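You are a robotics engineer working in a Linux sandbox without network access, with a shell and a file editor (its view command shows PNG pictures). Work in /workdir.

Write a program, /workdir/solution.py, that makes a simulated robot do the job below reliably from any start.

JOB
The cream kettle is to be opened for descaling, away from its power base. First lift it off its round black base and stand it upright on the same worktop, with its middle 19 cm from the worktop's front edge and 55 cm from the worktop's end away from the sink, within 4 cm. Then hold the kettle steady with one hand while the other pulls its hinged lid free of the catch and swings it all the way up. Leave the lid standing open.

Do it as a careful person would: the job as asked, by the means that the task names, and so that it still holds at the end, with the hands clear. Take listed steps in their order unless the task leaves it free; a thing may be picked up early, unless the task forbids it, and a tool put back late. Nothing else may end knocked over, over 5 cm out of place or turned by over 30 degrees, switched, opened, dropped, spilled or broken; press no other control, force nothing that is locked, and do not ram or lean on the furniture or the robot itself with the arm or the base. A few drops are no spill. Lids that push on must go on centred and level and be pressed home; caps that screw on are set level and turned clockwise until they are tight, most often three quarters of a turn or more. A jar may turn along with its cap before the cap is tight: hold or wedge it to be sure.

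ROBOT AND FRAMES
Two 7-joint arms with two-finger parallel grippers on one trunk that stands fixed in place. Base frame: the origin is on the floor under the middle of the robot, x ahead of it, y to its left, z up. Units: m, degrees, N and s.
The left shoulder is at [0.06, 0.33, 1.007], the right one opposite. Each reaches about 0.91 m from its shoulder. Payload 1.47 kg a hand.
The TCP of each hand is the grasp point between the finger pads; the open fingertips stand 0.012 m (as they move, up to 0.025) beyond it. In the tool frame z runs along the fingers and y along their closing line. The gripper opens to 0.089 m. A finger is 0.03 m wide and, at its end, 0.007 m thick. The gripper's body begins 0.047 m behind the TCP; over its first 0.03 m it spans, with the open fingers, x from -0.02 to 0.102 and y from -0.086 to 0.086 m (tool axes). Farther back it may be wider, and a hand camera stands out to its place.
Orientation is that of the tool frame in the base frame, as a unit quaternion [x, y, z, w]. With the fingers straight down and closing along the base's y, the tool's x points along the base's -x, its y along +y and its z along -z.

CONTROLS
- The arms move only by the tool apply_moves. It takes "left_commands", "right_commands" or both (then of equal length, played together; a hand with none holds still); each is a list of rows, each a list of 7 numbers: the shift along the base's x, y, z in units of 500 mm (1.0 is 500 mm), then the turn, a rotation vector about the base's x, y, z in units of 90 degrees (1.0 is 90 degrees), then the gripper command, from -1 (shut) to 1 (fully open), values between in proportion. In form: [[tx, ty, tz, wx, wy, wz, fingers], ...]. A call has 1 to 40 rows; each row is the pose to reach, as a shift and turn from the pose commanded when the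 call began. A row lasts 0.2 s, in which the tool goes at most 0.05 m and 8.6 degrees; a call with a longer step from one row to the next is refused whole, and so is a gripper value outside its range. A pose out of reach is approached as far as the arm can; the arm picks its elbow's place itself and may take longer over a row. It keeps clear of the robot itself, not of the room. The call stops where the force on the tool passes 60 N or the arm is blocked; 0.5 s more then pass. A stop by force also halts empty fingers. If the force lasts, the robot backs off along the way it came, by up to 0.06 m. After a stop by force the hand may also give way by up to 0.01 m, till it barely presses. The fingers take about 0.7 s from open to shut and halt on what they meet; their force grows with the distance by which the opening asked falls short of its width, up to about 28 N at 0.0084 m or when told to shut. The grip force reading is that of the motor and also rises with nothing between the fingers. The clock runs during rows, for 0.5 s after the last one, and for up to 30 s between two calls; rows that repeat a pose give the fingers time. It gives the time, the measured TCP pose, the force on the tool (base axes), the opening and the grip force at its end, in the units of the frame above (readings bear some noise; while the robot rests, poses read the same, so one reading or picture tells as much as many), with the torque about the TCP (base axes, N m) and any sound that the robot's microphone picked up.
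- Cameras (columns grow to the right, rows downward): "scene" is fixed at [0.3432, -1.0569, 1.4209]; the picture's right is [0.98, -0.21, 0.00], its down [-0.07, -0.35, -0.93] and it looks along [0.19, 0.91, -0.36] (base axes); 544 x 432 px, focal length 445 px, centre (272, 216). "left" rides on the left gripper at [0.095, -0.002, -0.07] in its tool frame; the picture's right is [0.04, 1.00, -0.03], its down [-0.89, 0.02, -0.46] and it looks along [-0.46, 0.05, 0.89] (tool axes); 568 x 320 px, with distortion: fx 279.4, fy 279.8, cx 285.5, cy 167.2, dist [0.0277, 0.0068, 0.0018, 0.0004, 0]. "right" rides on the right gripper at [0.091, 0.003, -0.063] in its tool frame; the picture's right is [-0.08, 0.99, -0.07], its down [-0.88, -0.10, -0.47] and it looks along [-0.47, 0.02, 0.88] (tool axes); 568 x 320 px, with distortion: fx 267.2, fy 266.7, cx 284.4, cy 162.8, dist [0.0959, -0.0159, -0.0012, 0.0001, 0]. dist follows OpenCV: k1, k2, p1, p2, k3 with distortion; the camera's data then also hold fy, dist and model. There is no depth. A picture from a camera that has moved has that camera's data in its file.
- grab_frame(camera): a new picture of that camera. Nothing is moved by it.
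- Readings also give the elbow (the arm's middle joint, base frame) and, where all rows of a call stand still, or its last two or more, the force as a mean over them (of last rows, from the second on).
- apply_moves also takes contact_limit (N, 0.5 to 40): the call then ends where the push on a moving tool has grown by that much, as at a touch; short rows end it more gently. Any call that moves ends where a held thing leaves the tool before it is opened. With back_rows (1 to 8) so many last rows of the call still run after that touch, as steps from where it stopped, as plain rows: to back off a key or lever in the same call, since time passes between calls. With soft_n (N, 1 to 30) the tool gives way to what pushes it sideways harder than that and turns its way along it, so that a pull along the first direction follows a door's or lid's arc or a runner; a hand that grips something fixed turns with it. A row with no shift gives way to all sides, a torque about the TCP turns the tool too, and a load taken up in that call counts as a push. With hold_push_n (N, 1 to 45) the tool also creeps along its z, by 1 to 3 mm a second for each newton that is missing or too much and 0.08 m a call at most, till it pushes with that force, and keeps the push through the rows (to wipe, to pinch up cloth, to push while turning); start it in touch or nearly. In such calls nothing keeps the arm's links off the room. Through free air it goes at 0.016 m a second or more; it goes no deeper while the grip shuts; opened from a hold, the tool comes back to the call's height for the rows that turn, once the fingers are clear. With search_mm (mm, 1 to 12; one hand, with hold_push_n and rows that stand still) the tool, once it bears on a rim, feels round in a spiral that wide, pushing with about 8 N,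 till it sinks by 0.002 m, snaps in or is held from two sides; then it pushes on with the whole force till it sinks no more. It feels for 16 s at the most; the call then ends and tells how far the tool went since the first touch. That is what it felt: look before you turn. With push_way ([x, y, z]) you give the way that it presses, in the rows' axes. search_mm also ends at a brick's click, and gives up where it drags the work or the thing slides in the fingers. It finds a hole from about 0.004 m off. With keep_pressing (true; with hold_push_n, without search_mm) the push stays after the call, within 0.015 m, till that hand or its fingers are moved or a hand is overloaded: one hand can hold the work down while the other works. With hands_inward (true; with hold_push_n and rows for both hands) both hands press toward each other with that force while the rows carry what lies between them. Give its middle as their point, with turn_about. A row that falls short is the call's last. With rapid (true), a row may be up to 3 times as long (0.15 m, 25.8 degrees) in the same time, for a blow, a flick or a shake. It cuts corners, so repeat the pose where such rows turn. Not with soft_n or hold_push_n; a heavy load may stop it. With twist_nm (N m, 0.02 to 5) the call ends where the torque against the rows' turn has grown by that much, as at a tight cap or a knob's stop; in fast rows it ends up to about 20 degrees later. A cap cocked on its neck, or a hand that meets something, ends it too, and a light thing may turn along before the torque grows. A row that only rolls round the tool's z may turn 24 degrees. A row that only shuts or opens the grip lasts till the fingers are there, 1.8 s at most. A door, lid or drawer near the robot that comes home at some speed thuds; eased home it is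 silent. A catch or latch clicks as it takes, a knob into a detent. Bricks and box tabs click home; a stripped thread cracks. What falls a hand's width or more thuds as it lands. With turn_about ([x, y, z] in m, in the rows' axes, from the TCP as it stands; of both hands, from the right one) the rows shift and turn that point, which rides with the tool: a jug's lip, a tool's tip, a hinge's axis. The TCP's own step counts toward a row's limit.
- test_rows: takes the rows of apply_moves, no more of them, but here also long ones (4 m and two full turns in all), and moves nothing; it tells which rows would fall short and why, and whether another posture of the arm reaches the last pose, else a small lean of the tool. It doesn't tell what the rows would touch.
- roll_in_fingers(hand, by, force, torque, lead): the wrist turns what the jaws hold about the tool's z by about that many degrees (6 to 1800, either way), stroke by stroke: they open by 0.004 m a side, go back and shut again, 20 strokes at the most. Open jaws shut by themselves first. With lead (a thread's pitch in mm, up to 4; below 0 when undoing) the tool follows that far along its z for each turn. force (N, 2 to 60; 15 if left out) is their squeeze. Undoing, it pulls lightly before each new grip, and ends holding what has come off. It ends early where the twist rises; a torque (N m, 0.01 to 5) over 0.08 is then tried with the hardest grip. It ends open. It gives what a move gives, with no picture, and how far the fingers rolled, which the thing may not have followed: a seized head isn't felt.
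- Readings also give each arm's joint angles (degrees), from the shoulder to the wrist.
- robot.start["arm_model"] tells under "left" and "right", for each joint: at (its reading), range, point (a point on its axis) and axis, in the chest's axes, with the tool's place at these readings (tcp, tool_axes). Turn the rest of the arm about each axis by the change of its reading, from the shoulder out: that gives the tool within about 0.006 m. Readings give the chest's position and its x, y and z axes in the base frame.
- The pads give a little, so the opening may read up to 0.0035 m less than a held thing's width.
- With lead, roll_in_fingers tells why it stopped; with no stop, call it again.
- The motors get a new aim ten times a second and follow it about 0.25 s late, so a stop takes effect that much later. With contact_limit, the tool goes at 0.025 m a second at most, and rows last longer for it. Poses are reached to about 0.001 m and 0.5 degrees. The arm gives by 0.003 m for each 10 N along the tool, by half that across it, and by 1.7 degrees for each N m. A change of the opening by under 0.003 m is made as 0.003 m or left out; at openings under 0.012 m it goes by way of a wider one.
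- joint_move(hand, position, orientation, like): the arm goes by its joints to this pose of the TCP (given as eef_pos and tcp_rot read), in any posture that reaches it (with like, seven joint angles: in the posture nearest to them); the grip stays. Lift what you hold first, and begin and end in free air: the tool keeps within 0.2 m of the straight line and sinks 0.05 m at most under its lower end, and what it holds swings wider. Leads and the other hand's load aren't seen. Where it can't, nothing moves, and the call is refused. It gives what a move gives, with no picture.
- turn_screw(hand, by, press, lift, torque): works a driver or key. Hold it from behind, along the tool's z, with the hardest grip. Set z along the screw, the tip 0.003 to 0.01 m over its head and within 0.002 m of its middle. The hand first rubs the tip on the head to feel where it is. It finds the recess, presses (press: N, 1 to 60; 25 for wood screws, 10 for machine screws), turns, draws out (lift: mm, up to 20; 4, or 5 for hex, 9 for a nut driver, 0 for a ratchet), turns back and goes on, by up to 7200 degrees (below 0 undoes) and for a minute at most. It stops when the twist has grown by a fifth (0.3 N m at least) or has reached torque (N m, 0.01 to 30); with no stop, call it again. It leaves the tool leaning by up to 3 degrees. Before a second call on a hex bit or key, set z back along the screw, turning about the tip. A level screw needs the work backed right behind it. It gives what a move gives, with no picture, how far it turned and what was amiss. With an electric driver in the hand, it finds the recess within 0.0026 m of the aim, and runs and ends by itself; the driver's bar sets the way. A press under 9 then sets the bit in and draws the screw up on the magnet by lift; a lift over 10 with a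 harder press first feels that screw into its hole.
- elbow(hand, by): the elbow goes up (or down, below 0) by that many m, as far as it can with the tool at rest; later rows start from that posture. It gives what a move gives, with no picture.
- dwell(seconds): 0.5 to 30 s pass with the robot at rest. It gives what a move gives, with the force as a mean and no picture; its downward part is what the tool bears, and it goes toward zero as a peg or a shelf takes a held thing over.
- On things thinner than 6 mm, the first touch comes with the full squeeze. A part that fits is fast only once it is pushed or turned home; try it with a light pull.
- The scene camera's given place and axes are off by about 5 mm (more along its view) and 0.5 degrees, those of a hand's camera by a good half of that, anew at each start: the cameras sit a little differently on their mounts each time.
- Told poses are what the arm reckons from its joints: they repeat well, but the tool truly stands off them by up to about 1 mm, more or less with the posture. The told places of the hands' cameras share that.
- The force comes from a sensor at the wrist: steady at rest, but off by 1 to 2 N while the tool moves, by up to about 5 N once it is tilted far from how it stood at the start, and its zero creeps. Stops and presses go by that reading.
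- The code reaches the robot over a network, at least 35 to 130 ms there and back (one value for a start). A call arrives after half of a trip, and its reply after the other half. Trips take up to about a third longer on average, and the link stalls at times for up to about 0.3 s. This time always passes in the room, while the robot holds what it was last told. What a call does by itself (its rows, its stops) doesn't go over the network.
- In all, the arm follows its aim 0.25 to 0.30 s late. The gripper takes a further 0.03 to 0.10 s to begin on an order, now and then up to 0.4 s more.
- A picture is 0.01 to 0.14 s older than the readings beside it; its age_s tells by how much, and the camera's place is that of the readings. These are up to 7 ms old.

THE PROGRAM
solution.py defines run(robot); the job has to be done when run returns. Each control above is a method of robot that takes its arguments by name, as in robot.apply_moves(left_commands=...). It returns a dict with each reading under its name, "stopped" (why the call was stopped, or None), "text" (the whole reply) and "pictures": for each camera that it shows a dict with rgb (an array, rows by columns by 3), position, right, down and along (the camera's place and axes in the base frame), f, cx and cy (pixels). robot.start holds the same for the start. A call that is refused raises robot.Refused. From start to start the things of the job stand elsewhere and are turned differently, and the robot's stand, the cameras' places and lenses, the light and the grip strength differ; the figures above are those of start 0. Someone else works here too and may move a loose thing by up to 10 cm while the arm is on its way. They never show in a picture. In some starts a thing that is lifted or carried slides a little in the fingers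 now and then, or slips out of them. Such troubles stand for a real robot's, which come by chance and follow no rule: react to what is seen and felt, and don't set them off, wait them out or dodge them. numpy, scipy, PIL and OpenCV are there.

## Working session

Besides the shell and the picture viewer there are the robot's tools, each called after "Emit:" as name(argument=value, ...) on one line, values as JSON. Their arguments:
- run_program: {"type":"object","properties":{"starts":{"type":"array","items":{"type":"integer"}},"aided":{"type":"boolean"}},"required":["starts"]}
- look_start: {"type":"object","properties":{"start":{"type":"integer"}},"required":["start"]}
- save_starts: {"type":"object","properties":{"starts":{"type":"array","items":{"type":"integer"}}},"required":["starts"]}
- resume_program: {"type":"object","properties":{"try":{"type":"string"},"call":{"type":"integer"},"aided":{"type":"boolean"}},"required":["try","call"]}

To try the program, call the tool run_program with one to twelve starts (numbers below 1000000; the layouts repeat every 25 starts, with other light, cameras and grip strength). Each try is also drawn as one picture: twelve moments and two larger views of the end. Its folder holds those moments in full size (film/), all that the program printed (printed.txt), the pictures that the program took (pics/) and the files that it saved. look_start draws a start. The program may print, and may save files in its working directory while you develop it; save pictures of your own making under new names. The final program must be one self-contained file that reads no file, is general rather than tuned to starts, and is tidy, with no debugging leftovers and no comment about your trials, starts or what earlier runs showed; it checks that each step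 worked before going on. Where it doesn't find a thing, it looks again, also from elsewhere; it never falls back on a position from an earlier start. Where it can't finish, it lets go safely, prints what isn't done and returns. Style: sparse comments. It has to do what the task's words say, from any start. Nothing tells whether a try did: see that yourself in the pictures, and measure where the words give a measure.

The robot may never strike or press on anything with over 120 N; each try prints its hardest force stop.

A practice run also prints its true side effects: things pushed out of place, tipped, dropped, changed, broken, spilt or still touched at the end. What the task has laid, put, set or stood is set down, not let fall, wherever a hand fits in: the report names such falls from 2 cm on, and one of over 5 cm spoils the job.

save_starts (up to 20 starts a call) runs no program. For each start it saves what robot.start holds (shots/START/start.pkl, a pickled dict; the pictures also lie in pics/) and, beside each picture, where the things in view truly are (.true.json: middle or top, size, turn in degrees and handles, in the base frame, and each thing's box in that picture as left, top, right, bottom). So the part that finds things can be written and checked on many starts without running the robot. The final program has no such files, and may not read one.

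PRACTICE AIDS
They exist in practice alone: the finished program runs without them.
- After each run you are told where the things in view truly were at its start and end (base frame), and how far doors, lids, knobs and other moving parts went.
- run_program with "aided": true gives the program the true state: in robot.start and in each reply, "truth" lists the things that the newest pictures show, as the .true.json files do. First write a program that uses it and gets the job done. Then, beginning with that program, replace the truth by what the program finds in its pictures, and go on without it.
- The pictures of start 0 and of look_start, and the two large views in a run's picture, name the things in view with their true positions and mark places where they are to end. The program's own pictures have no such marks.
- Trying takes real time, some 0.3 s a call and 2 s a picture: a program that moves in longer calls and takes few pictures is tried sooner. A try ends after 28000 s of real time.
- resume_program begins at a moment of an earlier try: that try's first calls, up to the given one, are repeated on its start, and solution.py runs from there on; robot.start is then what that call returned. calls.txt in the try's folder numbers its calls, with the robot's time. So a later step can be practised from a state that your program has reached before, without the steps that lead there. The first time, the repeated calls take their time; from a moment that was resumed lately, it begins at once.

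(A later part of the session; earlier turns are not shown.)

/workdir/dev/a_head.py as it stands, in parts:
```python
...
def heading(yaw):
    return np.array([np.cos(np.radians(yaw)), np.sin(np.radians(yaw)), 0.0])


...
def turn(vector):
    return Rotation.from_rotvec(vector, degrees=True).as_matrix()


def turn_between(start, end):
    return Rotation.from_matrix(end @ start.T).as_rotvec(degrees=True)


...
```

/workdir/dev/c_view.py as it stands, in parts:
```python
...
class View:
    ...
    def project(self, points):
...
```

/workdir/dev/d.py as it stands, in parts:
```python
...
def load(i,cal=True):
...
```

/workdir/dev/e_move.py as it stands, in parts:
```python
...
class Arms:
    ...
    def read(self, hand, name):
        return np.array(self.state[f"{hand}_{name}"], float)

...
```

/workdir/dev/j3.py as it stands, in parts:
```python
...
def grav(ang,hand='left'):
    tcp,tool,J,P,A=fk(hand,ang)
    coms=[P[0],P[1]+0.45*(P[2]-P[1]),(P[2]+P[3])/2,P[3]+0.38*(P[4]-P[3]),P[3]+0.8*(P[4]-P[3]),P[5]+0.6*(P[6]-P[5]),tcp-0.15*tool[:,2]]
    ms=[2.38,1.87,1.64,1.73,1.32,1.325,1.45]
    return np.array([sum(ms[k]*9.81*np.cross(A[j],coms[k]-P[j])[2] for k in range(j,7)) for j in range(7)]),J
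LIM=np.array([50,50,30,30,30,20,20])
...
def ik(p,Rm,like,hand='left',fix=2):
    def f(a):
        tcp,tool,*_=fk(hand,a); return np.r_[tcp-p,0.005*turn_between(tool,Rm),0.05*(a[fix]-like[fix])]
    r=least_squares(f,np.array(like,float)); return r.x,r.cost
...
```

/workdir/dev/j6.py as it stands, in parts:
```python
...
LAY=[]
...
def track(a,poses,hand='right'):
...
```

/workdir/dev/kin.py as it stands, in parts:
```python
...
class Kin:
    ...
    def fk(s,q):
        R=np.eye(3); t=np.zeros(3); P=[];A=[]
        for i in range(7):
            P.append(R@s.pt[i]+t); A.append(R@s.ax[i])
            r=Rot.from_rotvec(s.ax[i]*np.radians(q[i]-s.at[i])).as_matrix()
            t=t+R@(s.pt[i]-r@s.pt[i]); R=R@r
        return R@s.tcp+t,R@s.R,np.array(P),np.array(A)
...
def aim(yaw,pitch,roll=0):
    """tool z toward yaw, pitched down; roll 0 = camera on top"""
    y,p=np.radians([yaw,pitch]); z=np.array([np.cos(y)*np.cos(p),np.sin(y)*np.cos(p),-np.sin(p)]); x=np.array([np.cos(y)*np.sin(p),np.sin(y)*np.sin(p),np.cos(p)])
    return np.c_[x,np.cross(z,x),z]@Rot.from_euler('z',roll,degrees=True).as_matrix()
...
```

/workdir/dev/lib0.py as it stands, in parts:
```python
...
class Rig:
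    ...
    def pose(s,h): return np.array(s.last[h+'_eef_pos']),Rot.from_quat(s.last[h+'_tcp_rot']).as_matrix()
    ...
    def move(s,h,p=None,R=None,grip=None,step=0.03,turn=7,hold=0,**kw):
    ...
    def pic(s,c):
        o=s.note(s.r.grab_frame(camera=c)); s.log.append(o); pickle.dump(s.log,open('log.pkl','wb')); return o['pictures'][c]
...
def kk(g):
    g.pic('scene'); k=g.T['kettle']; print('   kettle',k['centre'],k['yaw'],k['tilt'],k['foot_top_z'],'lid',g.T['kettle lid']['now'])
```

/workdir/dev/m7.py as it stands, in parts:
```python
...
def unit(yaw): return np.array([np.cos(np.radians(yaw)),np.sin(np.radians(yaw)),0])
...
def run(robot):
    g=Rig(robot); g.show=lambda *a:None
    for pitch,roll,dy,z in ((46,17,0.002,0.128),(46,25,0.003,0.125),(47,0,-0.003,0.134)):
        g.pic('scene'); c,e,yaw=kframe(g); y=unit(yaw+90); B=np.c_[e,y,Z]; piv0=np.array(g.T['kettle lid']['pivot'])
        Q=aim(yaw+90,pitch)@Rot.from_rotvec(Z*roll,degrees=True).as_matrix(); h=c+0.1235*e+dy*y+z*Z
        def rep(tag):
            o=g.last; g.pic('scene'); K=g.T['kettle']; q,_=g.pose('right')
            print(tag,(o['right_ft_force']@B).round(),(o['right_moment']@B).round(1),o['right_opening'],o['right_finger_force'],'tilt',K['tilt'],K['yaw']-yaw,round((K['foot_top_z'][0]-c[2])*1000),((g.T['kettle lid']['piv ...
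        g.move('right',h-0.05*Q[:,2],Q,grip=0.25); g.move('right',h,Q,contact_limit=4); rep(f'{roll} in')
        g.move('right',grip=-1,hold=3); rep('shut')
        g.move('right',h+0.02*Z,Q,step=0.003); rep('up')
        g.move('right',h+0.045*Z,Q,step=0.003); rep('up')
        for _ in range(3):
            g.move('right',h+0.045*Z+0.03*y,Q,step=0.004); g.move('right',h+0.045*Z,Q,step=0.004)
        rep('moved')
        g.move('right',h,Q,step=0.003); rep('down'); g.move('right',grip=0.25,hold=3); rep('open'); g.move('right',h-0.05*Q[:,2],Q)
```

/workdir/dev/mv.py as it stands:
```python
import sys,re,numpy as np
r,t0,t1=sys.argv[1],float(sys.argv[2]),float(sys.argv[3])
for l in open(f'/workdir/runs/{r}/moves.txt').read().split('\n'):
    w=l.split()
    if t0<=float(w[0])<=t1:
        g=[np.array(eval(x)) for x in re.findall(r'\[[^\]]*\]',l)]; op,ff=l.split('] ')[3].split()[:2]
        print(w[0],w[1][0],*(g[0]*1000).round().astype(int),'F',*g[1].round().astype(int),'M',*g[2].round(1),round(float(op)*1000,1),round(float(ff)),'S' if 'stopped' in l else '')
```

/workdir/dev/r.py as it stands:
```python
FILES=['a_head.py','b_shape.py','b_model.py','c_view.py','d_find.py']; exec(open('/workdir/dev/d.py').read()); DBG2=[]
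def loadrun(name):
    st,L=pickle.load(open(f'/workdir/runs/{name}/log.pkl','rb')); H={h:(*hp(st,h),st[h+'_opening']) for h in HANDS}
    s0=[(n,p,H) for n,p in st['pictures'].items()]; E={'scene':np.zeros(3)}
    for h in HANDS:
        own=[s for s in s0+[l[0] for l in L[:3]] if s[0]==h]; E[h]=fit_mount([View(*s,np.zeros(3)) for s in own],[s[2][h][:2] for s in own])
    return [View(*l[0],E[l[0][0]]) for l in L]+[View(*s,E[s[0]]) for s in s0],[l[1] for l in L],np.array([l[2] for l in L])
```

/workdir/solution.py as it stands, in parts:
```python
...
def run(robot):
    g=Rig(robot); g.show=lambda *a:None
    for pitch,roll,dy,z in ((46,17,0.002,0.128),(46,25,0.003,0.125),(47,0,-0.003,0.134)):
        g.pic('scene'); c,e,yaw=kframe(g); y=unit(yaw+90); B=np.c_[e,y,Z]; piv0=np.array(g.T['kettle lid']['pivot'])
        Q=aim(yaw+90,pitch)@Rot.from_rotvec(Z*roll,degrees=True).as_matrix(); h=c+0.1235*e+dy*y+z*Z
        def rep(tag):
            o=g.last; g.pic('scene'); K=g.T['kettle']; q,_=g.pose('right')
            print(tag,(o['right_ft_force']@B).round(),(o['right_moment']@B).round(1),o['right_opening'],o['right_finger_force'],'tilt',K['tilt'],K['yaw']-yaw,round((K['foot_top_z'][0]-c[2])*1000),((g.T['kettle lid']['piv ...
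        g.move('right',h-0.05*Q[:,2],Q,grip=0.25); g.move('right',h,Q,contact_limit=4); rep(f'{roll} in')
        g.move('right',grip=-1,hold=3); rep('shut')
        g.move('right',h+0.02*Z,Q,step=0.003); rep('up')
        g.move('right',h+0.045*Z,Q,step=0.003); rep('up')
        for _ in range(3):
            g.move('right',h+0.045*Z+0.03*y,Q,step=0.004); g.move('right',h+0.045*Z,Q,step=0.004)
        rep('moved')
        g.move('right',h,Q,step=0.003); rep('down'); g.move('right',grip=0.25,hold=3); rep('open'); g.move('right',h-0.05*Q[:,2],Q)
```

Emit:
resume_program(try="022_start57", call=13, aided=true)

```text
start 57: the program ran to its end; ended at 96 s after 66 calls; force stops 0; side effects: the hand isn't clear of kettle; picture: runs/023_start57/film.png
truly, at the start (base frame, m): kettle middle [0.726, -0.163, 1.019], turned -85.0 degrees; right worktop top [0.657, -0.031, 0.905], turned -83.0 degrees; kettle lid middle [0.724, -0.135, 1.119], turned to -0.0 degrees (shut 0.0, open 82.0); mug middle [0.444, -0.185, 0.952], turned 135.0 degrees; mug middle [0.435, -0.33, 0.952], turned 91.0 degrees
truly, at the end (base frame, m): kettle middle [0.769, -0.131, 1.019], turned -34.0 degrees; right worktop top [0.657, -0.031, 0.905], turned -83.0 degrees; kettle lid middle [0.746, -0.115, 1.119], turned to -0.0 degrees (shut 0.0, open 82.0); kettle switch middle [0.736, -0.225, 0.943], turned to 0.0 degrees (shut 0.0, open 14.0); kettle base middle [0.74, -0.118, 0.916], turned -69.0 degrees; mug middle [0.444, -0.185, 0.952], turned 135.0 degrees; top drawer middle [0.6, -0.094, 0.782], slid to 0.0 (shut 0.0, open 0.475); mug middle [0.435, -0.33, 0.952], turned 91.0 degrees; tap spout middle [0.742, 0.655, 1.177], turned to 0.0 degrees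 (shut 0.0, open 60.0)
truly, parts that move: kettle lid turns from 0 (shut) to 82 (open) degrees: -0 at the start, -0 to -0 on the way, -0 at the end; tap spout turns from 0 (shut) to 60 (open) degrees: 0 at the start, 0 to 0 on the way, 0 at the end; kettle switch turns from 0 (shut) to 14 (open) degrees: 0 at the start, 0 to 0 on the way, 0 at the end; top drawer slides from 0 (shut) to 475 (open) mm: 0 at the start, 0 to 0 on the way, 0 at the end
17 in [ 0. -0. -1.] [ 0.1  0.  -0. ] 0.0561 0.1 tilt 0 3.0 0 [-2. 15. -7.] stopped in row 2 (right hand): the force on the to
shut [-1. -0. -0.] [-0.2 -0.7 -0. ] 0.0284 28.0 tilt 1 3.0 -2 [ 5. 15. -8.] 
up [ -1.  -0. -11.] [-0.3 -0.8 -0. ] 0.0284 27.9 tilt 2 8.0 -1 [  4.  11. -12.] 
up [-0. -0.  0.] [ 0. -0. -0.] 0.0 22.4 tilt 0 19.0 0 [  8.  27. -32.] stopped in row 4 (right hand): the held thing left
moved [-0.  0. -0.] [ 0. -0. -0.] 0.0 21.8 tilt 0 29.0 0 [  2.  42. -45.] 
down [-0. -0. -0.] [ 0. -0. -0.] 0.0 22.9 tilt 0 29.0 0 [ 3. 41.  1.] 
open [-0. -0. -0.] [ 0. -0. -0.] 0.0554 0.0 tilt 0 26.0 0 [-7. 40.  0.] 
25 in [-0.  0.  0.] [ 0.  -0.  -0.1] 0.0554 0.0 tilt 0 6.0 0 [ -1.  19. -11.] stopped in row 2 (right hand): the force on the to
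shut [-0. -1. -1.] [ 0.  -0.  -0.1] 0.0 22.7 tilt 0 13.0 0 [ 11.  27. -11.] stopped in row 4 (right hand): the held thing left
up [-1. -1. -1.] [ 0. -0. -0.] 0.0 22.7 tilt 0 17.0 0 [ 10.  24. -19.] 
up [-1. -1. -1.] [-0.  -0.1 -0.1] 0.0 22.3 tilt 0 19.0 0 [ 11.  25. -46.] 
moved [-0.  0.  0.] [-0.  -0.  -0.1] 0.0 23.0 tilt 0 31.0 0 [  4.  39. -45.] 
down [-0.  0.  0.] [-0. -0. -0.] 0.0 22.2 tilt 0 31.0 0 [ 4. 40.  0.] 
open [-0.  0. -0.] [ 0. -0. -0.] 0.0561 0.0 tilt 0 26.0 0 [-10.  35.   0.] 
0 in [-0.  0.  0.] [-0.  -0.1 -0. ] 0.0561 0.0 tilt 0 0.0 0 [  1.  11. -10.] 
shut [-2. -0.  0.] [-0.  -0.8  0. ] 0.0241 27.8 tilt 0 0.0 0 [  1.  10. -10.] 
up [ 0. -1. -6.] [-0. -1.  0.] 0.0241 27.5 tilt 0 0.0 0 [  1.  11. -10.] 
up [ -0.   0. -11.] [-0.1 -1.  -0. ] 0.0244 28.3 tilt 1 0.0 -1 [  0.  11. -12.] 
moved [ -1.   0. -12.] [-0.2 -1.1 -0. ] 0.0257 28.0 tilt 4 -1.0 -3 [ -2.  14. -15.] 
down [-0.  0.  0.] [ 0.1 -0.8  0. ] 0.0244 28.0 tilt 0 -1.0 -1 [  2.  12. -11.] 
open [-0.  0. -0.] [-0.  -0.1 -0. ] 0.0554 0.0 tilt 0 -1.0 0 [ 3. 13. -8.]
```

```bash
cd /workdir/dev && sed -i 's/in ((46,17.*:$/in ((46,17,0.001,0.112),(46,24,0.002,0.111),(46,10,0.001,0.112)):/; s/0.1235\*e/0.1243*e/; s/grip=0.25/grip=0.15/g' m7.py && cat kin.py lib0.py m7.py > ../solution.py
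```

```text
(no output)
```

Emit:
resume_program(try="022_start57", call=13, aided=true)

```text
start 57: the program ran to its end; ended at 98 s after 66 calls; force stops 0; side effects: none; picture: runs/024_start57/film.png
truly, at the start (base frame, m): kettle middle [0.726, -0.163, 1.019], turned -85.0 degrees; right worktop top [0.657, -0.031, 0.905], turned -83.0 degrees; kettle lid middle [0.724, -0.135, 1.119], turned to -0.0 degrees (shut 0.0, open 82.0); mug middle [0.444, -0.185, 0.952], turned 135.0 degrees; mug middle [0.435, -0.33, 0.952], turned 91.0 degrees
truly, at the end (base frame, m): kettle middle [0.782, -0.135, 1.019], turned -24.0 degrees; right worktop top [0.657, -0.031, 0.905], turned -83.0 degrees; kettle lid middle [0.757, -0.123, 1.119], turned to -0.0 degrees (shut 0.0, open 82.0); kettle switch middle [0.766, -0.233, 0.943], turned to 0.0 degrees (shut 0.0, open 14.0); kettle base middle [0.752, -0.127, 0.916], turned -64.0 degrees; top drawer middle [0.6, -0.094, 0.782], slid to 0.0 (shut 0.0, open 0.475); mug middle [0.444, -0.185, 0.952], turned 135.0 degrees; mug middle [0.435, -0.33, 0.952], turned 91.0 degrees; tap spout middle [0.742, 0.655, 1.177], turned to 0.0 degrees (shut 0.0, open 60.0)
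truly, parts that move: kettle lid turns from 0 (shut) to 82 (open) degrees: -0 at the start, -0 to -0 on the way, -0 at the end; kettle switch turns from 0 (shut) to 14 (open) degrees: 0 at the start, 0 to 0 on the way, 0 at the end; top drawer slides from 0 (shut) to 475 (open) mm: 0 at the start, 0 to 0 on the way, 0 at the end; tap spout turns from 0 (shut) to 60 (open) degrees: 0 at the start, 0 to 0 on the way, 0 at the end; second drawer slides from 0 (shut) to 475 (open) mm: 0 at the start, 0 to 0 on the way, 0 at the end
17 in [-0.  0. -0.] [ 0. -0. -0.] 0.0508 0.0 tilt 0 0.0 0 [-2. 11. -7.] stopped in row 2 (right hand): the force on the to
shut [ 1. -1. -0.] [-0.3 -1.   0. ] 0.03 28.0 tilt 2 1.0 -3 [ 5. 10. -7.] 
up [-1. -0. -9.] [-0.2 -0.7 -0. ] 0.0271 27.9 tilt 1 9.0 -1 [  4.  11. -18.] 
up [-0. -0.  0.] [ 0. -0. -0.] 0.0 20.7 tilt 0 21.0 0 [  4.  28. -36.] stopped in row 6 (right hand): the held thing left
moved [-0.  0. -0.] [ 0. -0. -0.] 0.0 20.6 tilt 0 28.0 0 [  0.  39. -45.] 
down [-0.  0. -0.] [ 0. -0. -0.] 0.0 20.5 tilt 0 28.0 0 [ 0. 39.  0.] 
open [ 0. -1.  0.] [0.1 0.1 0. ] 0.0515 0.5 tilt 0 26.0 0 [-6. 39. -0.] 
24 in [-0. -0. -0.] [ 0.1 -0.  -0. ] 0.0515 0.0 tilt 0 1.0 0 [ -1.  13. -12.] stopped in row 2 (right hand): the force on the to
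shut [ 0. -1. -0.] [-0.3 -0.9  0. ] 0.0317 25.8 tilt 1 2.0 -2 [  6.  15. -12.] 
up [-1.  0.  0.] [-0.  -0.1 -0.1] 0.0 21.9 tilt 0 14.0 0 [ 12.  28. -20.] stopped in row 5 (right hand): the held thing left
up [-1.  0. -0.] [ 0.  -0.1 -0.1] 0.0 21.6 tilt 0 14.0 0 [ 11.  28. -45.] 
moved [-0. -0.  0.] [ 0.  -0.1 -0.1] 0.0 22.2 tilt 0 27.0 0 [  9.  44. -45.] 
down [-0.  0. -0.] [ 0. -0. -0.] 0.0 22.0 tilt 0 27.0 0 [ 7. 45.  0.] 
open [ 1. -1. -0.] [ 0. -0. -0.] 0.0505 0.1 tilt 0 26.0 0 [-2. 45.  1.] 
10 in [-0.  1.  0.] [-0.1 -0.1 -0.1] 0.0508 0.0 tilt 0 0.0 0 [  2.  30. -30.] 
shut [-1.  1.  0.] [-0.1 -0.1 -0.1] 0.0231 28.8 tilt 0 0.0 0 [  5.  30. -30.] 
up [-0. -1.  3.] [ 0.  -0.2 -0. ] 0.0228 27.5 tilt 0 1.0 0 [  5.  29. -30.] 
up [ 0. -2.  3.] [ 0.  -0.2 -0. ] 0.0228 27.9 tilt 0 1.0 0 [  5.  28. -30.] 
moved [-0.  1. -0.] [-0.1 -0.  -0. ] 0.0 22.2 tilt 0 10.0 0 [  7.  30. -28.] stopped in row 2 (right hand): the held thing left
down [-1.  0. -0.] [-0.  -0.1 -0.1] 0.0 22.0 tilt 0 10.0 0 [  7.  30. -26.] stopped in row 1 (right hand): the held thing left
open [1. 0. 0.] [-0.1 -0.  -0. ] 0.0512 0.1 tilt 0 9.0 0 [  7.  30. -25.]
```

```bash
cd /workdir/dev && cat > j7.py <<'E'
from j6 import *
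def study(grip,G,j3,p0=33):
    res=[]
    for foot,yaw,goal,inw in LAY:
        K=turn(yaw*UP); way=heading(yaw+90); sh=np.array([0.06,-0.33,1.27]); reach=unit((foot+K@CARRY_GRIP-0.22*way-sh)*[1,1,0])
        a,_=ik(sh+0.24*reach+0.22*way,aim(yaw+90,28),[-j3,-45,j3,130,0,45,0],'right')
        P=[(foot+K@(CARRY_GRIP+[0,-0.105,0.13]),K@aim(90,p0)),(foot+K@(grip-0.09*G[:,2]),K@G),(foot+K@grip,K@G)]
        a,o1=track(a,P); P=[]; g,J=grav(a,'right'); tq=np.abs(g+J[2]*15)/LIM
        K2=turn((inw-108)*UP); f2=goal-K2@MIDDLE
        for s in (0.3,0.6,1):
            Ks=turn((yaw+(inw-108-yaw)*s)*UP); P.append((foot+(f2-foot)*s**np.array([2,1,1])+Ks@grip,Ks@G))
        S=K2@turn([0,-5.5,0])@aim(105,28)
        P+=[(f2+K2@(grip-0.1*G[:,2]),K2@G),(f2+K2@STEADY_GRIP-0.09*S[:,2],S),(f2+K2@STEADY_GRIP,K2@turn([0,-30,0])@aim(105,17))]
        a,o=track(a,P); o=np.vstack([o1,o]); ez=min(fk('right',x[:7])[3][3][2] for x in o[::4])
        res.append((*o[:,4:7].min(0),*o[:,4:7].max(0),o[:,7].min(),ez,tq.max()))
    res=np.array(res); print(res[:,:3].min(0).round(),res[:,3:6].max(0).round(),'sv',np.sort(res[:,6])[[0,7]].round(),'elbow z',res[:,7].min().round(2),'tq',res[:,8].max().round(2))
if __name__=='__main__':
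  for p,r in ((47,0),(30,24),(22,27)):
    for j3 in (5,25,45,60): print(p,r,j3,end=' '); study(np.array([0.124,0,0.12]),aim(90,p)@turn(r*UP),j3)
E
python3 j7.py
```

```text
47 0 5 [-89.  12. -62.] [ 49.  75. 104.] sv [48. 57.] elbow z 1.25 tq 0.88
47 0 25 [-89.  13. -70.] [ 70.  71. 100.] sv [20. 43.] elbow z 1.15 tq 0.85
47 0 45 [ 45.  30. -75.] [92. 81. 36.] sv [ 94. 109.] elbow z 0.94 tq 0.87
47 0 60 [ 42.  21. -75.] [85. 79. 37.] sv [82. 88.] elbow z 0.98 tq 0.85
30 24 5 [ -90.  -74. -140.] [201.  82. 141.] sv [ 3. 14.] elbow z 1.05 tq 0.86
30 24 25 [ -17. -103. -154.] [211.  58.  91.] sv [ 2. 14.] elbow z 1.05 tq 0.82
30 24 45 [ 39.  17. -75.] [115.  76.  67.] sv [57. 61.] elbow z 1.0 tq 0.94
30 24 60 [ 35.  -2. -75.] [113.  79.  68.] sv [18. 40.] elbow z 1.01 tq 0.93
22 27 5 [-109.  -79. -270.] [293.  97. 154.] sv [10. 34.] elbow z 1.01 tq 0.85
22 27 25 [ -13. -111. -270.] [304.  88.  96.] sv [ 7. 28.] elbow z 1.02 tq 0.82
22 27 45 [ 37. -68. -96.] [144.  76.  72.] sv [26. 41.] elbow z 0.97 tq 0.96
22 27 60 [  43.  -69. -103.] [156.  79.  71.] sv [29. 61.] elbow z 0.97 tq 0.94
```

```bash
cd /workdir/dev && cat > j8.py <<'E'
from j7 import *
for p,r in ((40,12),(32,22),(25,26)):
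    for j3 in (-10,-20,-35,-50): print(p,r,j3,end=' '); study(np.array([0.124,0,0.12]),aim(90,p)@turn(r*UP),j3)
E
python3 j8.py
```

```text
40 12 -10 [-86.   0. -59.] [ 65.  81. 119.] sv [15. 37.] elbow z 1.12 tq 0.85
40 12 -20 [-86.   1. -56.] [ 74.  75. 119.] sv [13. 29.] elbow z 1.07 tq 0.84
40 12 -35 [-108.    2.   -6.] [-22. 110. 127.] sv [ 7. 37.] elbow z 1.17 tq 0.83
40 12 -50 [-105.   25.   10.] [-54. 105. 125.] sv [24. 46.] elbow z 1.16 tq 0.86
32 22 -10 [-99. -82. -96.] [151.  78. 136.] sv [ 4. 13.] elbow z 1.05 tq 0.84
32 22 -20 [-99. -94. -79.] [108.  77. 137.] sv [ 1. 16.] elbow z 1.05 tq 0.83
32 22 -35 [-116.  -87.  -81.] [121. 114. 142.] sv [ 9. 18.] elbow z 1.1 tq 0.84
32 22 -50 [-112.   13.   10.] [-44. 109. 140.] sv [13. 49.] elbow z 1.15 tq 0.85
25 26 -10 [-121. -114. -268.] [294.  81. 149.] sv [ 9. 30.] elbow z 1.14 tq 0.83
25 26 -20 [-154. -109.  -87.] [103.  81. 178.] sv [ 4. 36.] elbow z 1.19 tq 0.82
25 26 -35 [-127. -104.  -83.] [106. 118. 151.] sv [10. 40.] elbow z 1.02 tq 0.85
25 26 -50 [-125.    4.   10.] [-48. 113. 150.] sv [15. 49.] elbow z 1.16 tq 0.85
```

```bash
cd /workdir/dev && cat > j8.py <<'E'
from j6 import *
EX=[]
for i,dy in ((8,10),(11,14),(9,17),(6,-6),(13,-20)):
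    f,y,g,w=LAY[i]; EX.append((f,y+dy,g,w))
def study(grip,G,j3,show=False):
    res=[]
    for foot,yaw,goal,inw in LAY+EX:
        K=turn(yaw*UP); way=heading(yaw+90); sh=np.array([0.06,-0.33,1.27]); reach=unit((foot+K@CARRY_GRIP-0.22*way-sh)*[1,1,0])
        a,c=ik(sh+0.24*reach+0.22*way,aim(yaw+90,28),[-j3,-50,j3,130,-50,50,50],'right'); a0=a
        P=[(foot+K@(CARRY_GRIP+[0,-0.105,0.13]),K@aim(90,33)),(foot+K@(grip-0.09*G[:,2]),K@G),(foot+K@grip,K@G)]
        a,o1=track(a,P); P=[]; g,J=grav(a,'right'); tq=np.abs(g+J[2]*15)/LIM; a1=a
        K2=turn((inw-108)*UP); f2=goal-K2@MIDDLE
        for s in (0.3,0.6,1):
            Ks=turn((yaw+(inw-108-yaw)*s)*UP); P.append((foot+(f2-foot)*s**np.array([2,1,1])+Ks@grip,Ks@G))
        S=K2@turn([0,-5.5,0])@aim(105,28)
        P+=[(f2+K2@(grip-0.1*G[:,2]),K2@G),(f2+K2@STEADY_GRIP-0.09*S[:,2],S),(f2+K2@STEADY_GRIP,K2@turn([0,-30,0])@aim(105,17))]
        a,o=track(a,P); o=np.vstack([o1,o]); E=np.array([fk('right',x[:7])[3][3] for x in o[::4]]); ez=E[E[:,0]>0.22,2].min(initial=2)
        res.append((*o[:,4:7].min(0),*o[:,4:7].max(0),o[:,7].min(),ez,tq.max(),c))
        if show: print(round(yaw),a0.round().astype(int),a1.round().astype(int),fk('right',a1)[3][3],E[-1],round(o[:,5].min()),round(o[:,7].min()))
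    res=np.array(res); print(res[:,:3].min(0).round(),res[:,3:6].max(0).round(),'sv',np.sort(res[:,6])[[0,7]].round(),'elbow z',res[:,7].min().round(2),'tq',res[:,8].max().round(2),(res[:,9]>1e-6).sum())
if __name__=='__main__':
  for p,r in ((30,23),):
    for j3 in (-45,-50,-55,-60,-70): print(p,r,j3,end=' '); study(np.array([0.124,0,0.12]),aim(90,p)@turn(r*UP),j3)
E
python3 j8.py
```

```text
30 23 -45 [-117.   -3.   -8.] [-45. 118. 146.] sv [ 4. 47.] elbow z 1.11 tq 0.95 20
30 23 -50 [-115.  -84.  -82.] [121. 113. 145.] sv [ 4. 43.] elbow z 1.11 tq 0.94 20
30 23 -55 [-112.  -84.  -82.] [121. 109. 145.] sv [ 3. 30.] elbow z 1.11 tq 0.94 20
30 23 -60 [-112.  -84.  -82.] [120. 105. 144.] sv [ 3. 27.] elbow z 1.11 tq 0.94 20
30 23 -70 [-316. -125.   40.] [ -7. 101. 302.] sv [ 1. 15.] elbow z 1.06 tq 0.85 20
```

```bash
cd /workdir/dev && cat > j9.py <<'E'
from j8 import *
from multiprocessing import Pool
def ike(p,Rm,ez,like):
    def f(a):
        tcp,tool,J,P,_=fk('right',a); return np.r_[tcp-p,0.005*turn_between(tool,Rm),P[3][2]-ez]
    r=least_squares(f,np.array(like,float)); return r.x,r.cost
def study(arg,show=False):
    p,r,ez=arg; G=aim(90,p)@turn(r*UP); grip=np.array([0.124,0,0.12]) if r<60 else np.array([0.083,0,0.18]); res=[]
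    for foot,yaw,goal,inw in LAY+EX:
        K=turn(yaw*UP)
        a,c=ike(foot+K@(CARRY_GRIP+[0,-0.105,0.13]),K@aim(90,33),ez,[-90,-45,90,120,-80,50,60]); a0=a
        P=[(foot+K@(grip-0.09*G[:,2]),K@G),(foot+K@grip,K@G)]
        a,o1=track(a,P); P=[]; g,J=grav(a,'right'); tq=np.abs(g+J[2]*15)/LIM; a1=a
        K2=turn((inw-108)*UP); f2=goal-K2@MIDDLE
        for s in (0.3,0.6,1):
            Ks=turn((yaw+(inw-108-yaw)*s)*UP); P.append((foot+(f2-foot)*s**np.array([2,1,1])+Ks@grip,Ks@G))
        S=K2@turn([0,-5.5,0])@aim(105,28)
        P+=[(f2+K2@(grip-0.1*G[:,2]),K2@G),(f2+K2@STEADY_GRIP-0.09*S[:,2],S),(f2+K2@STEADY_GRIP,K2@turn([0,-30,0])@aim(105,17))]
        a,o=track(a,P); o=np.vstack([o1,o]); E=np.array([fk('right',x[:7])[3][3] for x in o[::4]]); ez1=E[E[:,0]>0.22,2].min(initial=2)
        res.append((*o[:,4:7].min(0),*o[:,4:7].max(0),o[:,7].min(),ez1,tq.max(),c))
        if show: print(round(yaw),a0.round().astype(int),a1.round().astype(int),fk('right',a1)[3][3],E[-1],round(o[:,5].min()),round(o[:,7].min()))
    res=np.array(res); return ' '.join(map(str,(arg,fk('right',a0)[3][3][1].round(2),res[:,:3].min(0).round(),res[:,3:6].max(0).round(),'sv',np.sort(res[:,6])[[0,7]].round(),'elbow z',res[:,7].min().round(2),'tq',res[:,8].max().round(2),(res[:,9]>1e-6).sum())))
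if __name__=='__main__':
    print(*Pool(4).map(study,[(p,r,ez) for p,r in ((30,23),(20,27),(10,90)) for ez in (1.24,1.2,1.16,1.12)]),sep='\n')
E
python3 j9.py
```

```text
(30, 23, 1.24) -0.2 [-289. -104.  -87.] [126.  83. 320.] sv [13. 27.] elbow z 1.19 tq 0.77 0
(30, 23, 1.2) -0.14 [-295. -114.  -50.] [114.  91. 326.] sv [ 9. 33.] elbow z 1.15 tq 0.87 0
(30, 23, 1.16) -0.1 [-142. -108.  -34.] [109.  66. 279.] sv [ 7. 73.] elbow z 1.02 tq 0.98 1
(30, 23, 1.12) -0.07 [-107. -139.  -36.] [113.  70. 294.] sv [13. 88.] elbow z 0.93 tq 0.96 2
(20, 27, 1.24) -0.2 [-315. -116. -100.] [151.  92. 328.] sv [14. 45.] elbow z 1.16 tq 0.81 0
(20, 27, 1.2) -0.14 [-326. -138.  -95.] [147. 109. 323.] sv [ 9. 38.] elbow z 1.05 tq 0.91 0
(20, 27, 1.16) -0.1 [-151. -108.  -88.] [132.  58. 289.] sv [ 6. 38.] elbow z 1.02 tq 1.0 1
(20, 27, 1.12) -0.07 [-117. -137.  -36.] [131.  61. 252.] sv [19. 66.] elbow z 0.89 tq 0.99 2
(10, 90, 1.24) -0.2 [-324. -121. -102.] [170. 134. 375.] sv [13. 46.] elbow z 1.13 tq 0.95 0
(10, 90, 1.2) -0.14 [-328. -128.  -97.] [159. 128. 368.] sv [11. 55.] elbow z 1.11 tq 0.99 0
(10, 90, 1.16) -0.1 [-163. -109.  -93.] [139.  87. 347.] sv [16. 36.] elbow z 1.0 tq 0.99 1
(10, 90, 1.12) -0.07 [-146. -133.  -86.] [135.  73. 313.] sv [11. 33.] elbow z 0.9 tq 0.99 2
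```

```bash
cd /workdir/dev && sed -i 's/\[-90,-45,90,120,-80,50,60\]/[90,-45,-80,120,-80,50,60]/' j9.py && python3 j9.py
```

```text
(30, 23, 1.24) -0.51 [-112.  -99.  -87.] [126. 110. 144.] sv [13. 26.] elbow z 1.19 tq 0.8 0
(30, 23, 1.2) -0.52 [-122.  -94.  -81.] [118. 124. 146.] sv [ 7. 33.] elbow z 1.14 tq 0.89 0
(30, 23, 1.16) -0.52 [-131.  -87.  -81.] [116. 137. 145.] sv [10. 79.] elbow z 1.09 tq 0.98 0
(30, 23, 1.12) -0.51 [-142.   19.   -1.] [-61. 151. 146.] sv [ 23. 105.] elbow z 1.02 tq 1.02 0
(20, 27, 1.24) -0.51 [-138. -113.  -87.] [105. 116. 154.] sv [17. 55.] elbow z 1.17 tq 0.81 0
(20, 27, 1.2) -0.52 [-137. -109.  -86.] [103. 129. 154.] sv [20. 56.] elbow z 1.14 tq 0.93 0
(20, 27, 1.16) -0.52 [-141. -105.  -89.] [116. 143. 155.] sv [30. 78.] elbow z 1.08 tq 1.0 0
(20, 27, 1.12) -0.51 [-150.    9.   -1.] [-61. 155. 155.] sv [41. 98.] elbow z 1.02 tq 1.03 0
(10, 90, 1.24) -0.51 [-145. -125.  -91.] [109. 125. 214.] sv [ 9. 69.] elbow z 1.14 tq 0.88 0
(10, 90, 1.2) -0.52 [-148. -120.  -88.] [ 99. 137. 213.] sv [11. 73.] elbow z 1.1 tq 0.98 0
(10, 90, 1.16) -0.52 [-156. -117.  -86.] [ 98. 151. 207.] sv [19. 73.] elbow z 1.03 tq 1.02 0
(10, 90, 1.12) -0.51 [-170. -115.  -86.] [106. 157. 194.] sv [ 17. 101.] elbow z 0.97 tq 1.01 0
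```

```bash
cd /workdir/dev && cat > t.py <<'E'
exec(open('r.py').read())
st,L=pickle.load(open('/workdir/runs/022_start57/log.pkl','rb'))
V,_,T=loadrun('022_start57'); ims=[]
for i in [i for i,l in enumerate(L) if l[0][0]=='right' and l[0][2]['right'][2]<0.03][::3][:2]:
    v=V[i]; p,A,o=L[i][0][2]['right']; im=L[i][0][1]['rgb'][...,::-1].astype(float); im=(255*(im/255)**0.45).astype(np.uint8)
    S=3; im=cv2.resize(im,None,fx=S,fy=S,interpolation=cv2.INTER_CUBIC)
    for z in (0.024,0.01,0,-0.014,-0.025,-0.036):
        q=v.project(p+A@[0.0147,o/2,z]); q=np.ravel(q[0] if isinstance(q,tuple) else q)[:2]*S
        cv2.circle(im,tuple(q.astype(int)),2,(0,0,255),-1); cv2.putText(im,str(int(z*1000)),tuple(q.astype(int)+[-40,4]),0,0.45,(0,255,255))
    ims.append(im[130*S:,200*S:400*S]); print(T[i],o)
cv2.imwrite('a.png',np.hstack(ims))
E
python3 t.py
```

```text
31.8 0.0261
54.1 0.0231
```

View /workdir/dev/a.png

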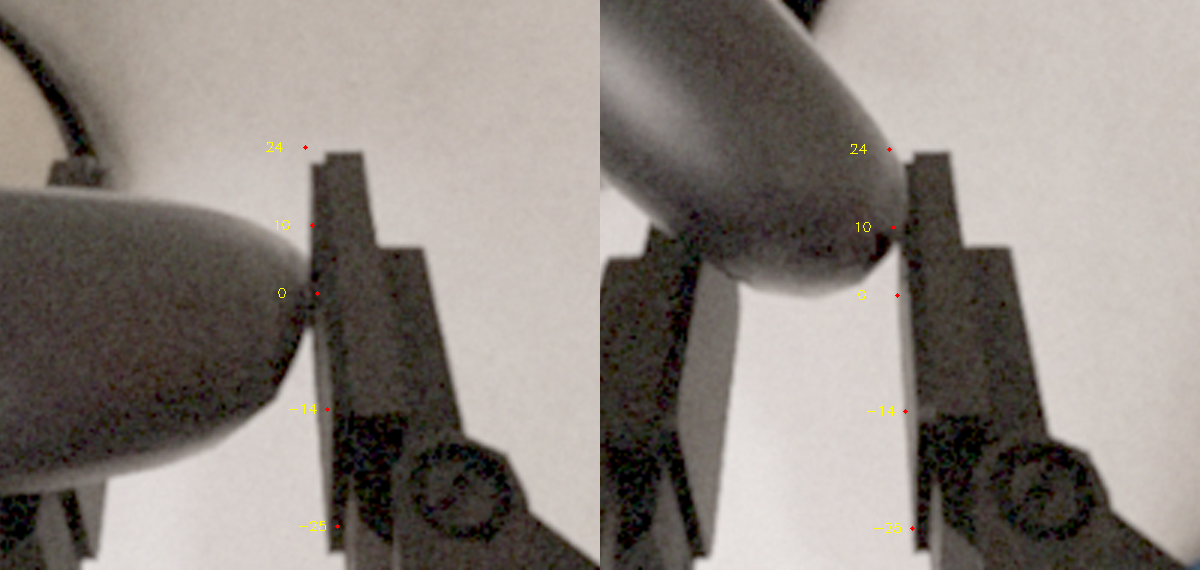

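```bash
cd /workdir/dev && cat > m7.py <<'E'
Z=np.array([0,0,1.])
def unit(yaw): return np.array([np.cos(np.radians(yaw)),np.sin(np.radians(yaw)),0])
def kframe(g):
    l=g.T['kettle lid']; k=g.T['kettle']; e=unit(k['yaw'])
    return np.array(l['pivot'])-0.062*e-[0,0,0.199],e,k['yaw']
def run(robot):
    g=Rig(robot); g.show=lambda *a:None; op=lambda o:o/0.0443-1
    for pitch,roll,hy,dy,z,o1 in ((47,0,97,0.003,0.124,0.036),(46,12,101,0.003,0.112,0.04),(46,18,106,0.003,0.108,0.044)):
        g.pic('scene'); c,e,yaw=kframe(g); y=unit(yaw+90); B=np.c_[e,y,Z]; piv0=np.array(g.T['kettle lid']['pivot'])
        Q=aim(yaw+hy,pitch)@Rot.from_rotvec(Z*roll,degrees=True).as_matrix(); h=c+0.124*e+dy*y+z*Z
        def rep(tag):
            o=g.last; g.pic('scene'); K=g.T['kettle']; q,_=g.pose('right')
            print(tag,(o['right_ft_force']@B).round(),(o['right_moment']@B).round(1),o['right_opening'],o['right_finger_force'],'tilt',K['tilt'],K['yaw']-yaw,round((K['foot_top_z'][0]-c[2])*1000),((g.T['kettle lid']['pivot']-piv0-(q-h))@B*1000).round(),(o['stopped'] or '')[:20])
        g.move('right',h-0.05*Q[:,2],Q,grip=op(o1)); g.move('right',h,Q,contact_limit=4,step=0.003); rep(f'{roll} in')
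        if g.last['stopped']: g.move('right',h-0.05*Q[:,2],Q); continue
        g.move('right',grip=-1,hold=3); rep('shut')
        g.move('right',h+0.04*Z,Q,step=0.003); rep('up')
        for k in range(2):
            for _ in range(3):
                g.move('right',h+0.04*Z+0.03*y,Q,step=0.004); g.move('right',h+0.04*Z,Q,step=0.004)
            rep('moved')
            if k==0: g.move('right',grip=op(g.last['right_opening']-0.001),hold=3); rep('weak')
        g.move('right',h,Q,step=0.003); g.move('right',grip=op(o1),hold=3); rep('open'); g.move('right',h-0.05*Q[:,2],Q)
E
cat kin.py lib0.py m7.py > ../solution.py
```

```text
(no output)
```

Emit:
resume_program(try="022_start57", call=13, aided=true)

```text
start 57: the program ran to its end; ended at 168 s after 84 calls; force stops 0; side effects: kettle base was pushed out of place; kettle is still touched; picture: runs/025_start57/film.png
truly, at the start (base frame, m): kettle middle [0.726, -0.163, 1.019], turned -85.0 degrees; right worktop top [0.657, -0.031, 0.905], turned -83.0 degrees; kettle lid middle [0.724, -0.135, 1.119], turned to -0.0 degrees (shut 0.0, open 82.0); mug middle [0.444, -0.185, 0.952], turned 135.0 degrees; mug middle [0.435, -0.33, 0.952], turned 91.0 degrees
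truly, at the end (base frame, m): kettle middle [0.769, -0.315, 1.019], turned 133.0 degrees; right worktop top [0.657, -0.031, 0.905], turned -83.0 degrees; kettle lid middle [0.788, -0.336, 1.119], turned to -0.0 degrees (shut 0.0, open 82.0); kettle switch middle [0.824, -0.232, 0.943], turned to 0.0 degrees (shut 0.0, open 14.0); kettle base middle [0.796, -0.339, 0.916], turned -71.0 degrees; mug middle [0.444, -0.185, 0.952], turned 135.0 degrees; mug middle [0.435, -0.33, 0.952], turned 91.0 degrees; top drawer middle [0.6, -0.094, 0.782], slid to 0.0 (shut 0.0, open 0.475); second drawer middle [0.6, -0.094, 0.636], slid to 0.0 (shut 0.0, open 0.475); tap spout middle [0.742, 0.655, 1.177], turned to 0.0 degrees (shut 0.0, open 60.0)
truly, parts that move: kettle lid turns from 0 (shut) to 82 (open) degrees: -0 at the start, -0 to -0 on the way, -0 at the end; kettle switch turns from 0 (shut) to 14 (open) degrees: 0 at the start, 0 to 0 on the way, 0 at the end; top drawer slides from 0 (shut) to 475 (open) mm: 0 at the start, 0 to 0 on the way, 0 at the end; tap spout turns from 0 (shut) to 60 (open) degrees: 0 at the start, 0 to 0 on the way, 0 at the end; second drawer slides from 0 (shut) to 475 (open) mm: 0 at the start, 0 to 0 on the way, 0 at the end
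0 in [ 1. -1.  2.] [ 0.1  0.  -0. ] 0.036 0.0 tilt 0 0.0 0 [-0.  1. -1.] 
shut [-1.  1. -1.] [ 0.5 -0.4  0. ] 0.0248 27.6 tilt 0 0.0 0 [ 1.  1. -0.] 
up [ -0.  -0. -14.] [ 0.1 -1.4 -0.1] 0.0297 27.9 tilt 6 0.0 10 [-6.  3. -9.] 
moved [-0.  1. -9.] [ 0.1 -0.6 -0. ] 0.0238 27.3 tilt 11 -34.0 -7 [ 10.  34. -20.] 
weak [-1. -0. -3.] [-0.  -0.7 -0.1] 0.0231 11.3 tilt 8 -35.0 -5 [ 15.  33. -23.] 
moved [-2. -1. -3.] [ 0.1 -0.5  0.2] 0.0277 16.3 tilt 3 -67.0 1 [ 41.  47. -33.] 
open [-0.  0.  0.] [ 0.  -0.  -0.1] 0.036 0.1 tilt 3 -73.0 -1 [ 42.  42. -12.] 
12 in [-1. -0. -0.] [ 0.  -0.1 -0. ] 0.0399 0.0 tilt 3 0.0 -5 [1. 2. 0.] 
shut [ 1. -1. -0.] [ 0.2 -0.9 -0. ] 0.0323 26.9 tilt 4 0.0 -5 [-1.  1.  2.] 
up [ -1.   0. -14.] [ 0.2 -1.6 -0.1] 0.03 27.6 tilt 4 10.0 14 [  7.  -4. -18.] 
moved [ -0.   0. -14.] [ 0.1 -1.5  0. ] 0.0284 27.9 tilt 4 5.0 16 [  6.  -3. -19.] 
weak [ -0.   0. -14.] [ 0.2 -1.5 -0. ] 0.0337 22.6 tilt 3 6.0 8 [ -1.  -2. -23.] 
moved [ -0.   0. -14.] [ 0.1 -1.5 -0. ] 0.0337 22.4 tilt 3 5.0 9 [ -0.  -2. -23.] 
open [ 1. -1.  3.] [-0.   0.1  0. ] 0.0399 0.1 tilt 0 5.0 -4 [  1.  -2. -15.] 
18 in [ 0. -1.  1.] [ 0. -0. -0.] 0.0439 0.0 tilt 0 1.0 0 [-0.  2.  0.] 
shut [ 1.  1. -0.] [ 0.3 -1.  -0.1] 0.0323 26.3 tilt 3 1.0 -5 [5. 3. 2.] 
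up [-1. -0. -7.] [-0.1 -0.6  0.1] 0.0224 27.7 tilt 29 320.0 -10 [ 36.  69. -29.] 
moved [-1.  1. -7.] [-0.  -0.6 -0. ] 0.0238 27.0 tilt 12 304.0 -3 [ 39.  47. -28.] 
weak [-1. -1. -4.] [ 0.  -0.7  0. ] 0.0261 16.3 tilt 7 305.0 -2 [ 35.  43. -33.] 
moved [-0.  0. -6.] [ 0.  -0.6  0. ] 0.0261 15.4 tilt 5 287.0 -2 [ 49.  46. -33.] 
open [-0. -0.  0.] [-0.  -0.1 -0. ] 0.0439 0.1 tilt 0 285.0 0 [ 48.  45. -26.]
```

```bash
cd /workdir/dev && cat > m8.py <<'E'
Z=np.array([0,0,1.])
def unit(yaw): return np.array([np.cos(np.radians(yaw)),np.sin(np.radians(yaw)),0])
rv=lambda v:Rot.from_rotvec(v,degrees=True).as_matrix()
def pts(g):
    g.pic('scene'); T=g.T; return np.array([T['kettle lid']['pivot'],T['kettle lid']['handles'][0],T['kettle']['centre'],*T['kettle'].get('handles',[])])
def run(robot):
    g=Rig(robot); g.show=lambda *a:None; op=lambda o:o/0.0443-1
    P0=pts(g); yaw=g.T['kettle']['yaw']; B0=rv(Z*yaw); c0=P0[0]-B0@[0.062,0,0.199]; loc=(P0-c0)@B0
    def kp():
        P=pts(g); A=Rot.align_vectors(P-P.mean(0),loc-loc.mean(0))[0].as_matrix(); return P.mean(0)-A@loc.mean(0),A
    for pitch,roll,hy,dy,z,o1,lean,back in VARS:
        c,A=kp(); B=rv(Z*g.T['kettle']['yaw']); c=g.T['kettle lid']['pivot']-B@[0.062,0,0.199]; e,y=B.T[:2]
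        Q=B@aim(hy,pitch)@rv(Z*roll); gl=np.array([0.1245 if roll<60 else 0.083,dy,z]); h=c+B@gl; out=[]
        def rep(tag):
            o=g.last; k,A=kp(); q,_=g.pose('right')
            out.append(f"{tag} {-o['right_ft_force'][2]:.0f}N {o['right_opening']*1000:.0f}/{o['right_finger_force']:.0f} r"+','.join(f'{v:.0f}' for v in Rot.from_matrix(B.T@A).as_rotvec(degrees=True))+' s'+','.join(f'{v:.0f}' for v in (((q-k)@A-gl)*1000)[1:]))
            return Rot.from_matrix(B.T@A).magnitude()<0.4
        g.move('right',h-0.07*Q[:,2],Q,grip=op(o1)); g.move('right',h,Q,contact_limit=4,step=0.003)
        if g.last['stopped']: rep('STOP')
        else:
            g.move('right',grip=-1,hold=3); Q2=rv(e*lean+y*back)@Q; up=h+0.055*Z
            g.move('right',h+0.02*Z,Q2,step=0.003); g.move('right',up,Q2,step=0.003); ok=rep('up')
            for k in range(2):
                if not ok: break
                for _ in range(3):
                    g.move('right',up+0.03*y,Q2,step=0.004); g.move('right',up,Q2,step=0.004)
                ok=rep('moved')
                if k==0 and ok: g.move('right',grip=op(g.last['right_opening']-0.002),hold=3)
            k,A=kp(); q,Qn=g.pose('right'); D=B0@A.T
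            g.move('right',c0+D@(q-k)+0.025*Z,D@Qn,step=0.004,turn=3); k,A=kp(); q,Qn=g.pose('right'); D=rv(Z*g.T['kettle']['yaw'])@A.T
            g.move('right',np.r_[k[:2],c0[2]]+D@(q-k),D@Qn,step=0.003); g.move('right',grip=op(0.042),hold=3)
        q,Qn=g.pose('right'); g.move('right',q-0.07*Qn[:,2],Qn)
        print((pitch,roll,hy,dy,z,lean,back),' | '.join(out))
E
echo "VARS=[(47,0,90,-0.003,0.134,0.032,0,0),(47,0,96,0.002,0.11,0.032,0,0),(47,0,96,0.002,0.11,0.032,0,7),(47,0,96,0.002,0.11,0.032,6,7),(47,0,92,0.001,0.128,0.032,6,7),(46,12,99,0.002,0.105,0.038,5,0),(25,25,103,0.002,0.11,0.046,0,0)]" > v.py
cat kin.py lib0.py m8.py v.py > ../solution.py; grep -n grab ../runs/022_start57/calls.txt | sed -n '22,30p'; python3 mv.py 022_start57 108 130
```

```text
58:58 85.3 s grab_frame
59:59 85.3 s grab_frame
61:61 89.3 s grab_frame
62:62 89.4 s grab_frame
85:85 123.3 s grab_frame
86:86 123.4 s grab_frame
89:89 129.2 s grab_frame
94:94 137.5 s grab_frame
96:96 139.4 s grab_frame
109.4 r 491 18 1045 F 0 0 -12 M -1.2 0.2 -0.0 25.1 28 
110.4 r 491 19 1042 F 0 1 -12 M -1.2 0.2 -0.0 24.8 28 
111.4 r 491 19 1041 F 0 1 -8 M -1.2 0.2 -0.0 24.8 27 
112.3 r 491 20 1040 F -1 -1 0 M -1.0 0.1 -0.1 24.4 27 
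115.5 r 488 17 1038 F 0 0 0 M -0.0 0.0 -0.1 37.6 0 
121.7 r 397 41 1136 F 0 0 0 M -0.0 0.0 -0.0 37.6 0 
123.2 r 398 40 1136 F 0 0 0 M -0.0 0.0 -0.0 88.8 0 
125.2 r 398 40 1136 F 0 0 0 M -0.0 0.0 -0.1 48.8 0 
129.2 r 409 17 1056 F 0 1 0 M -0.0 0.0 -0.1 48.8 0 
```

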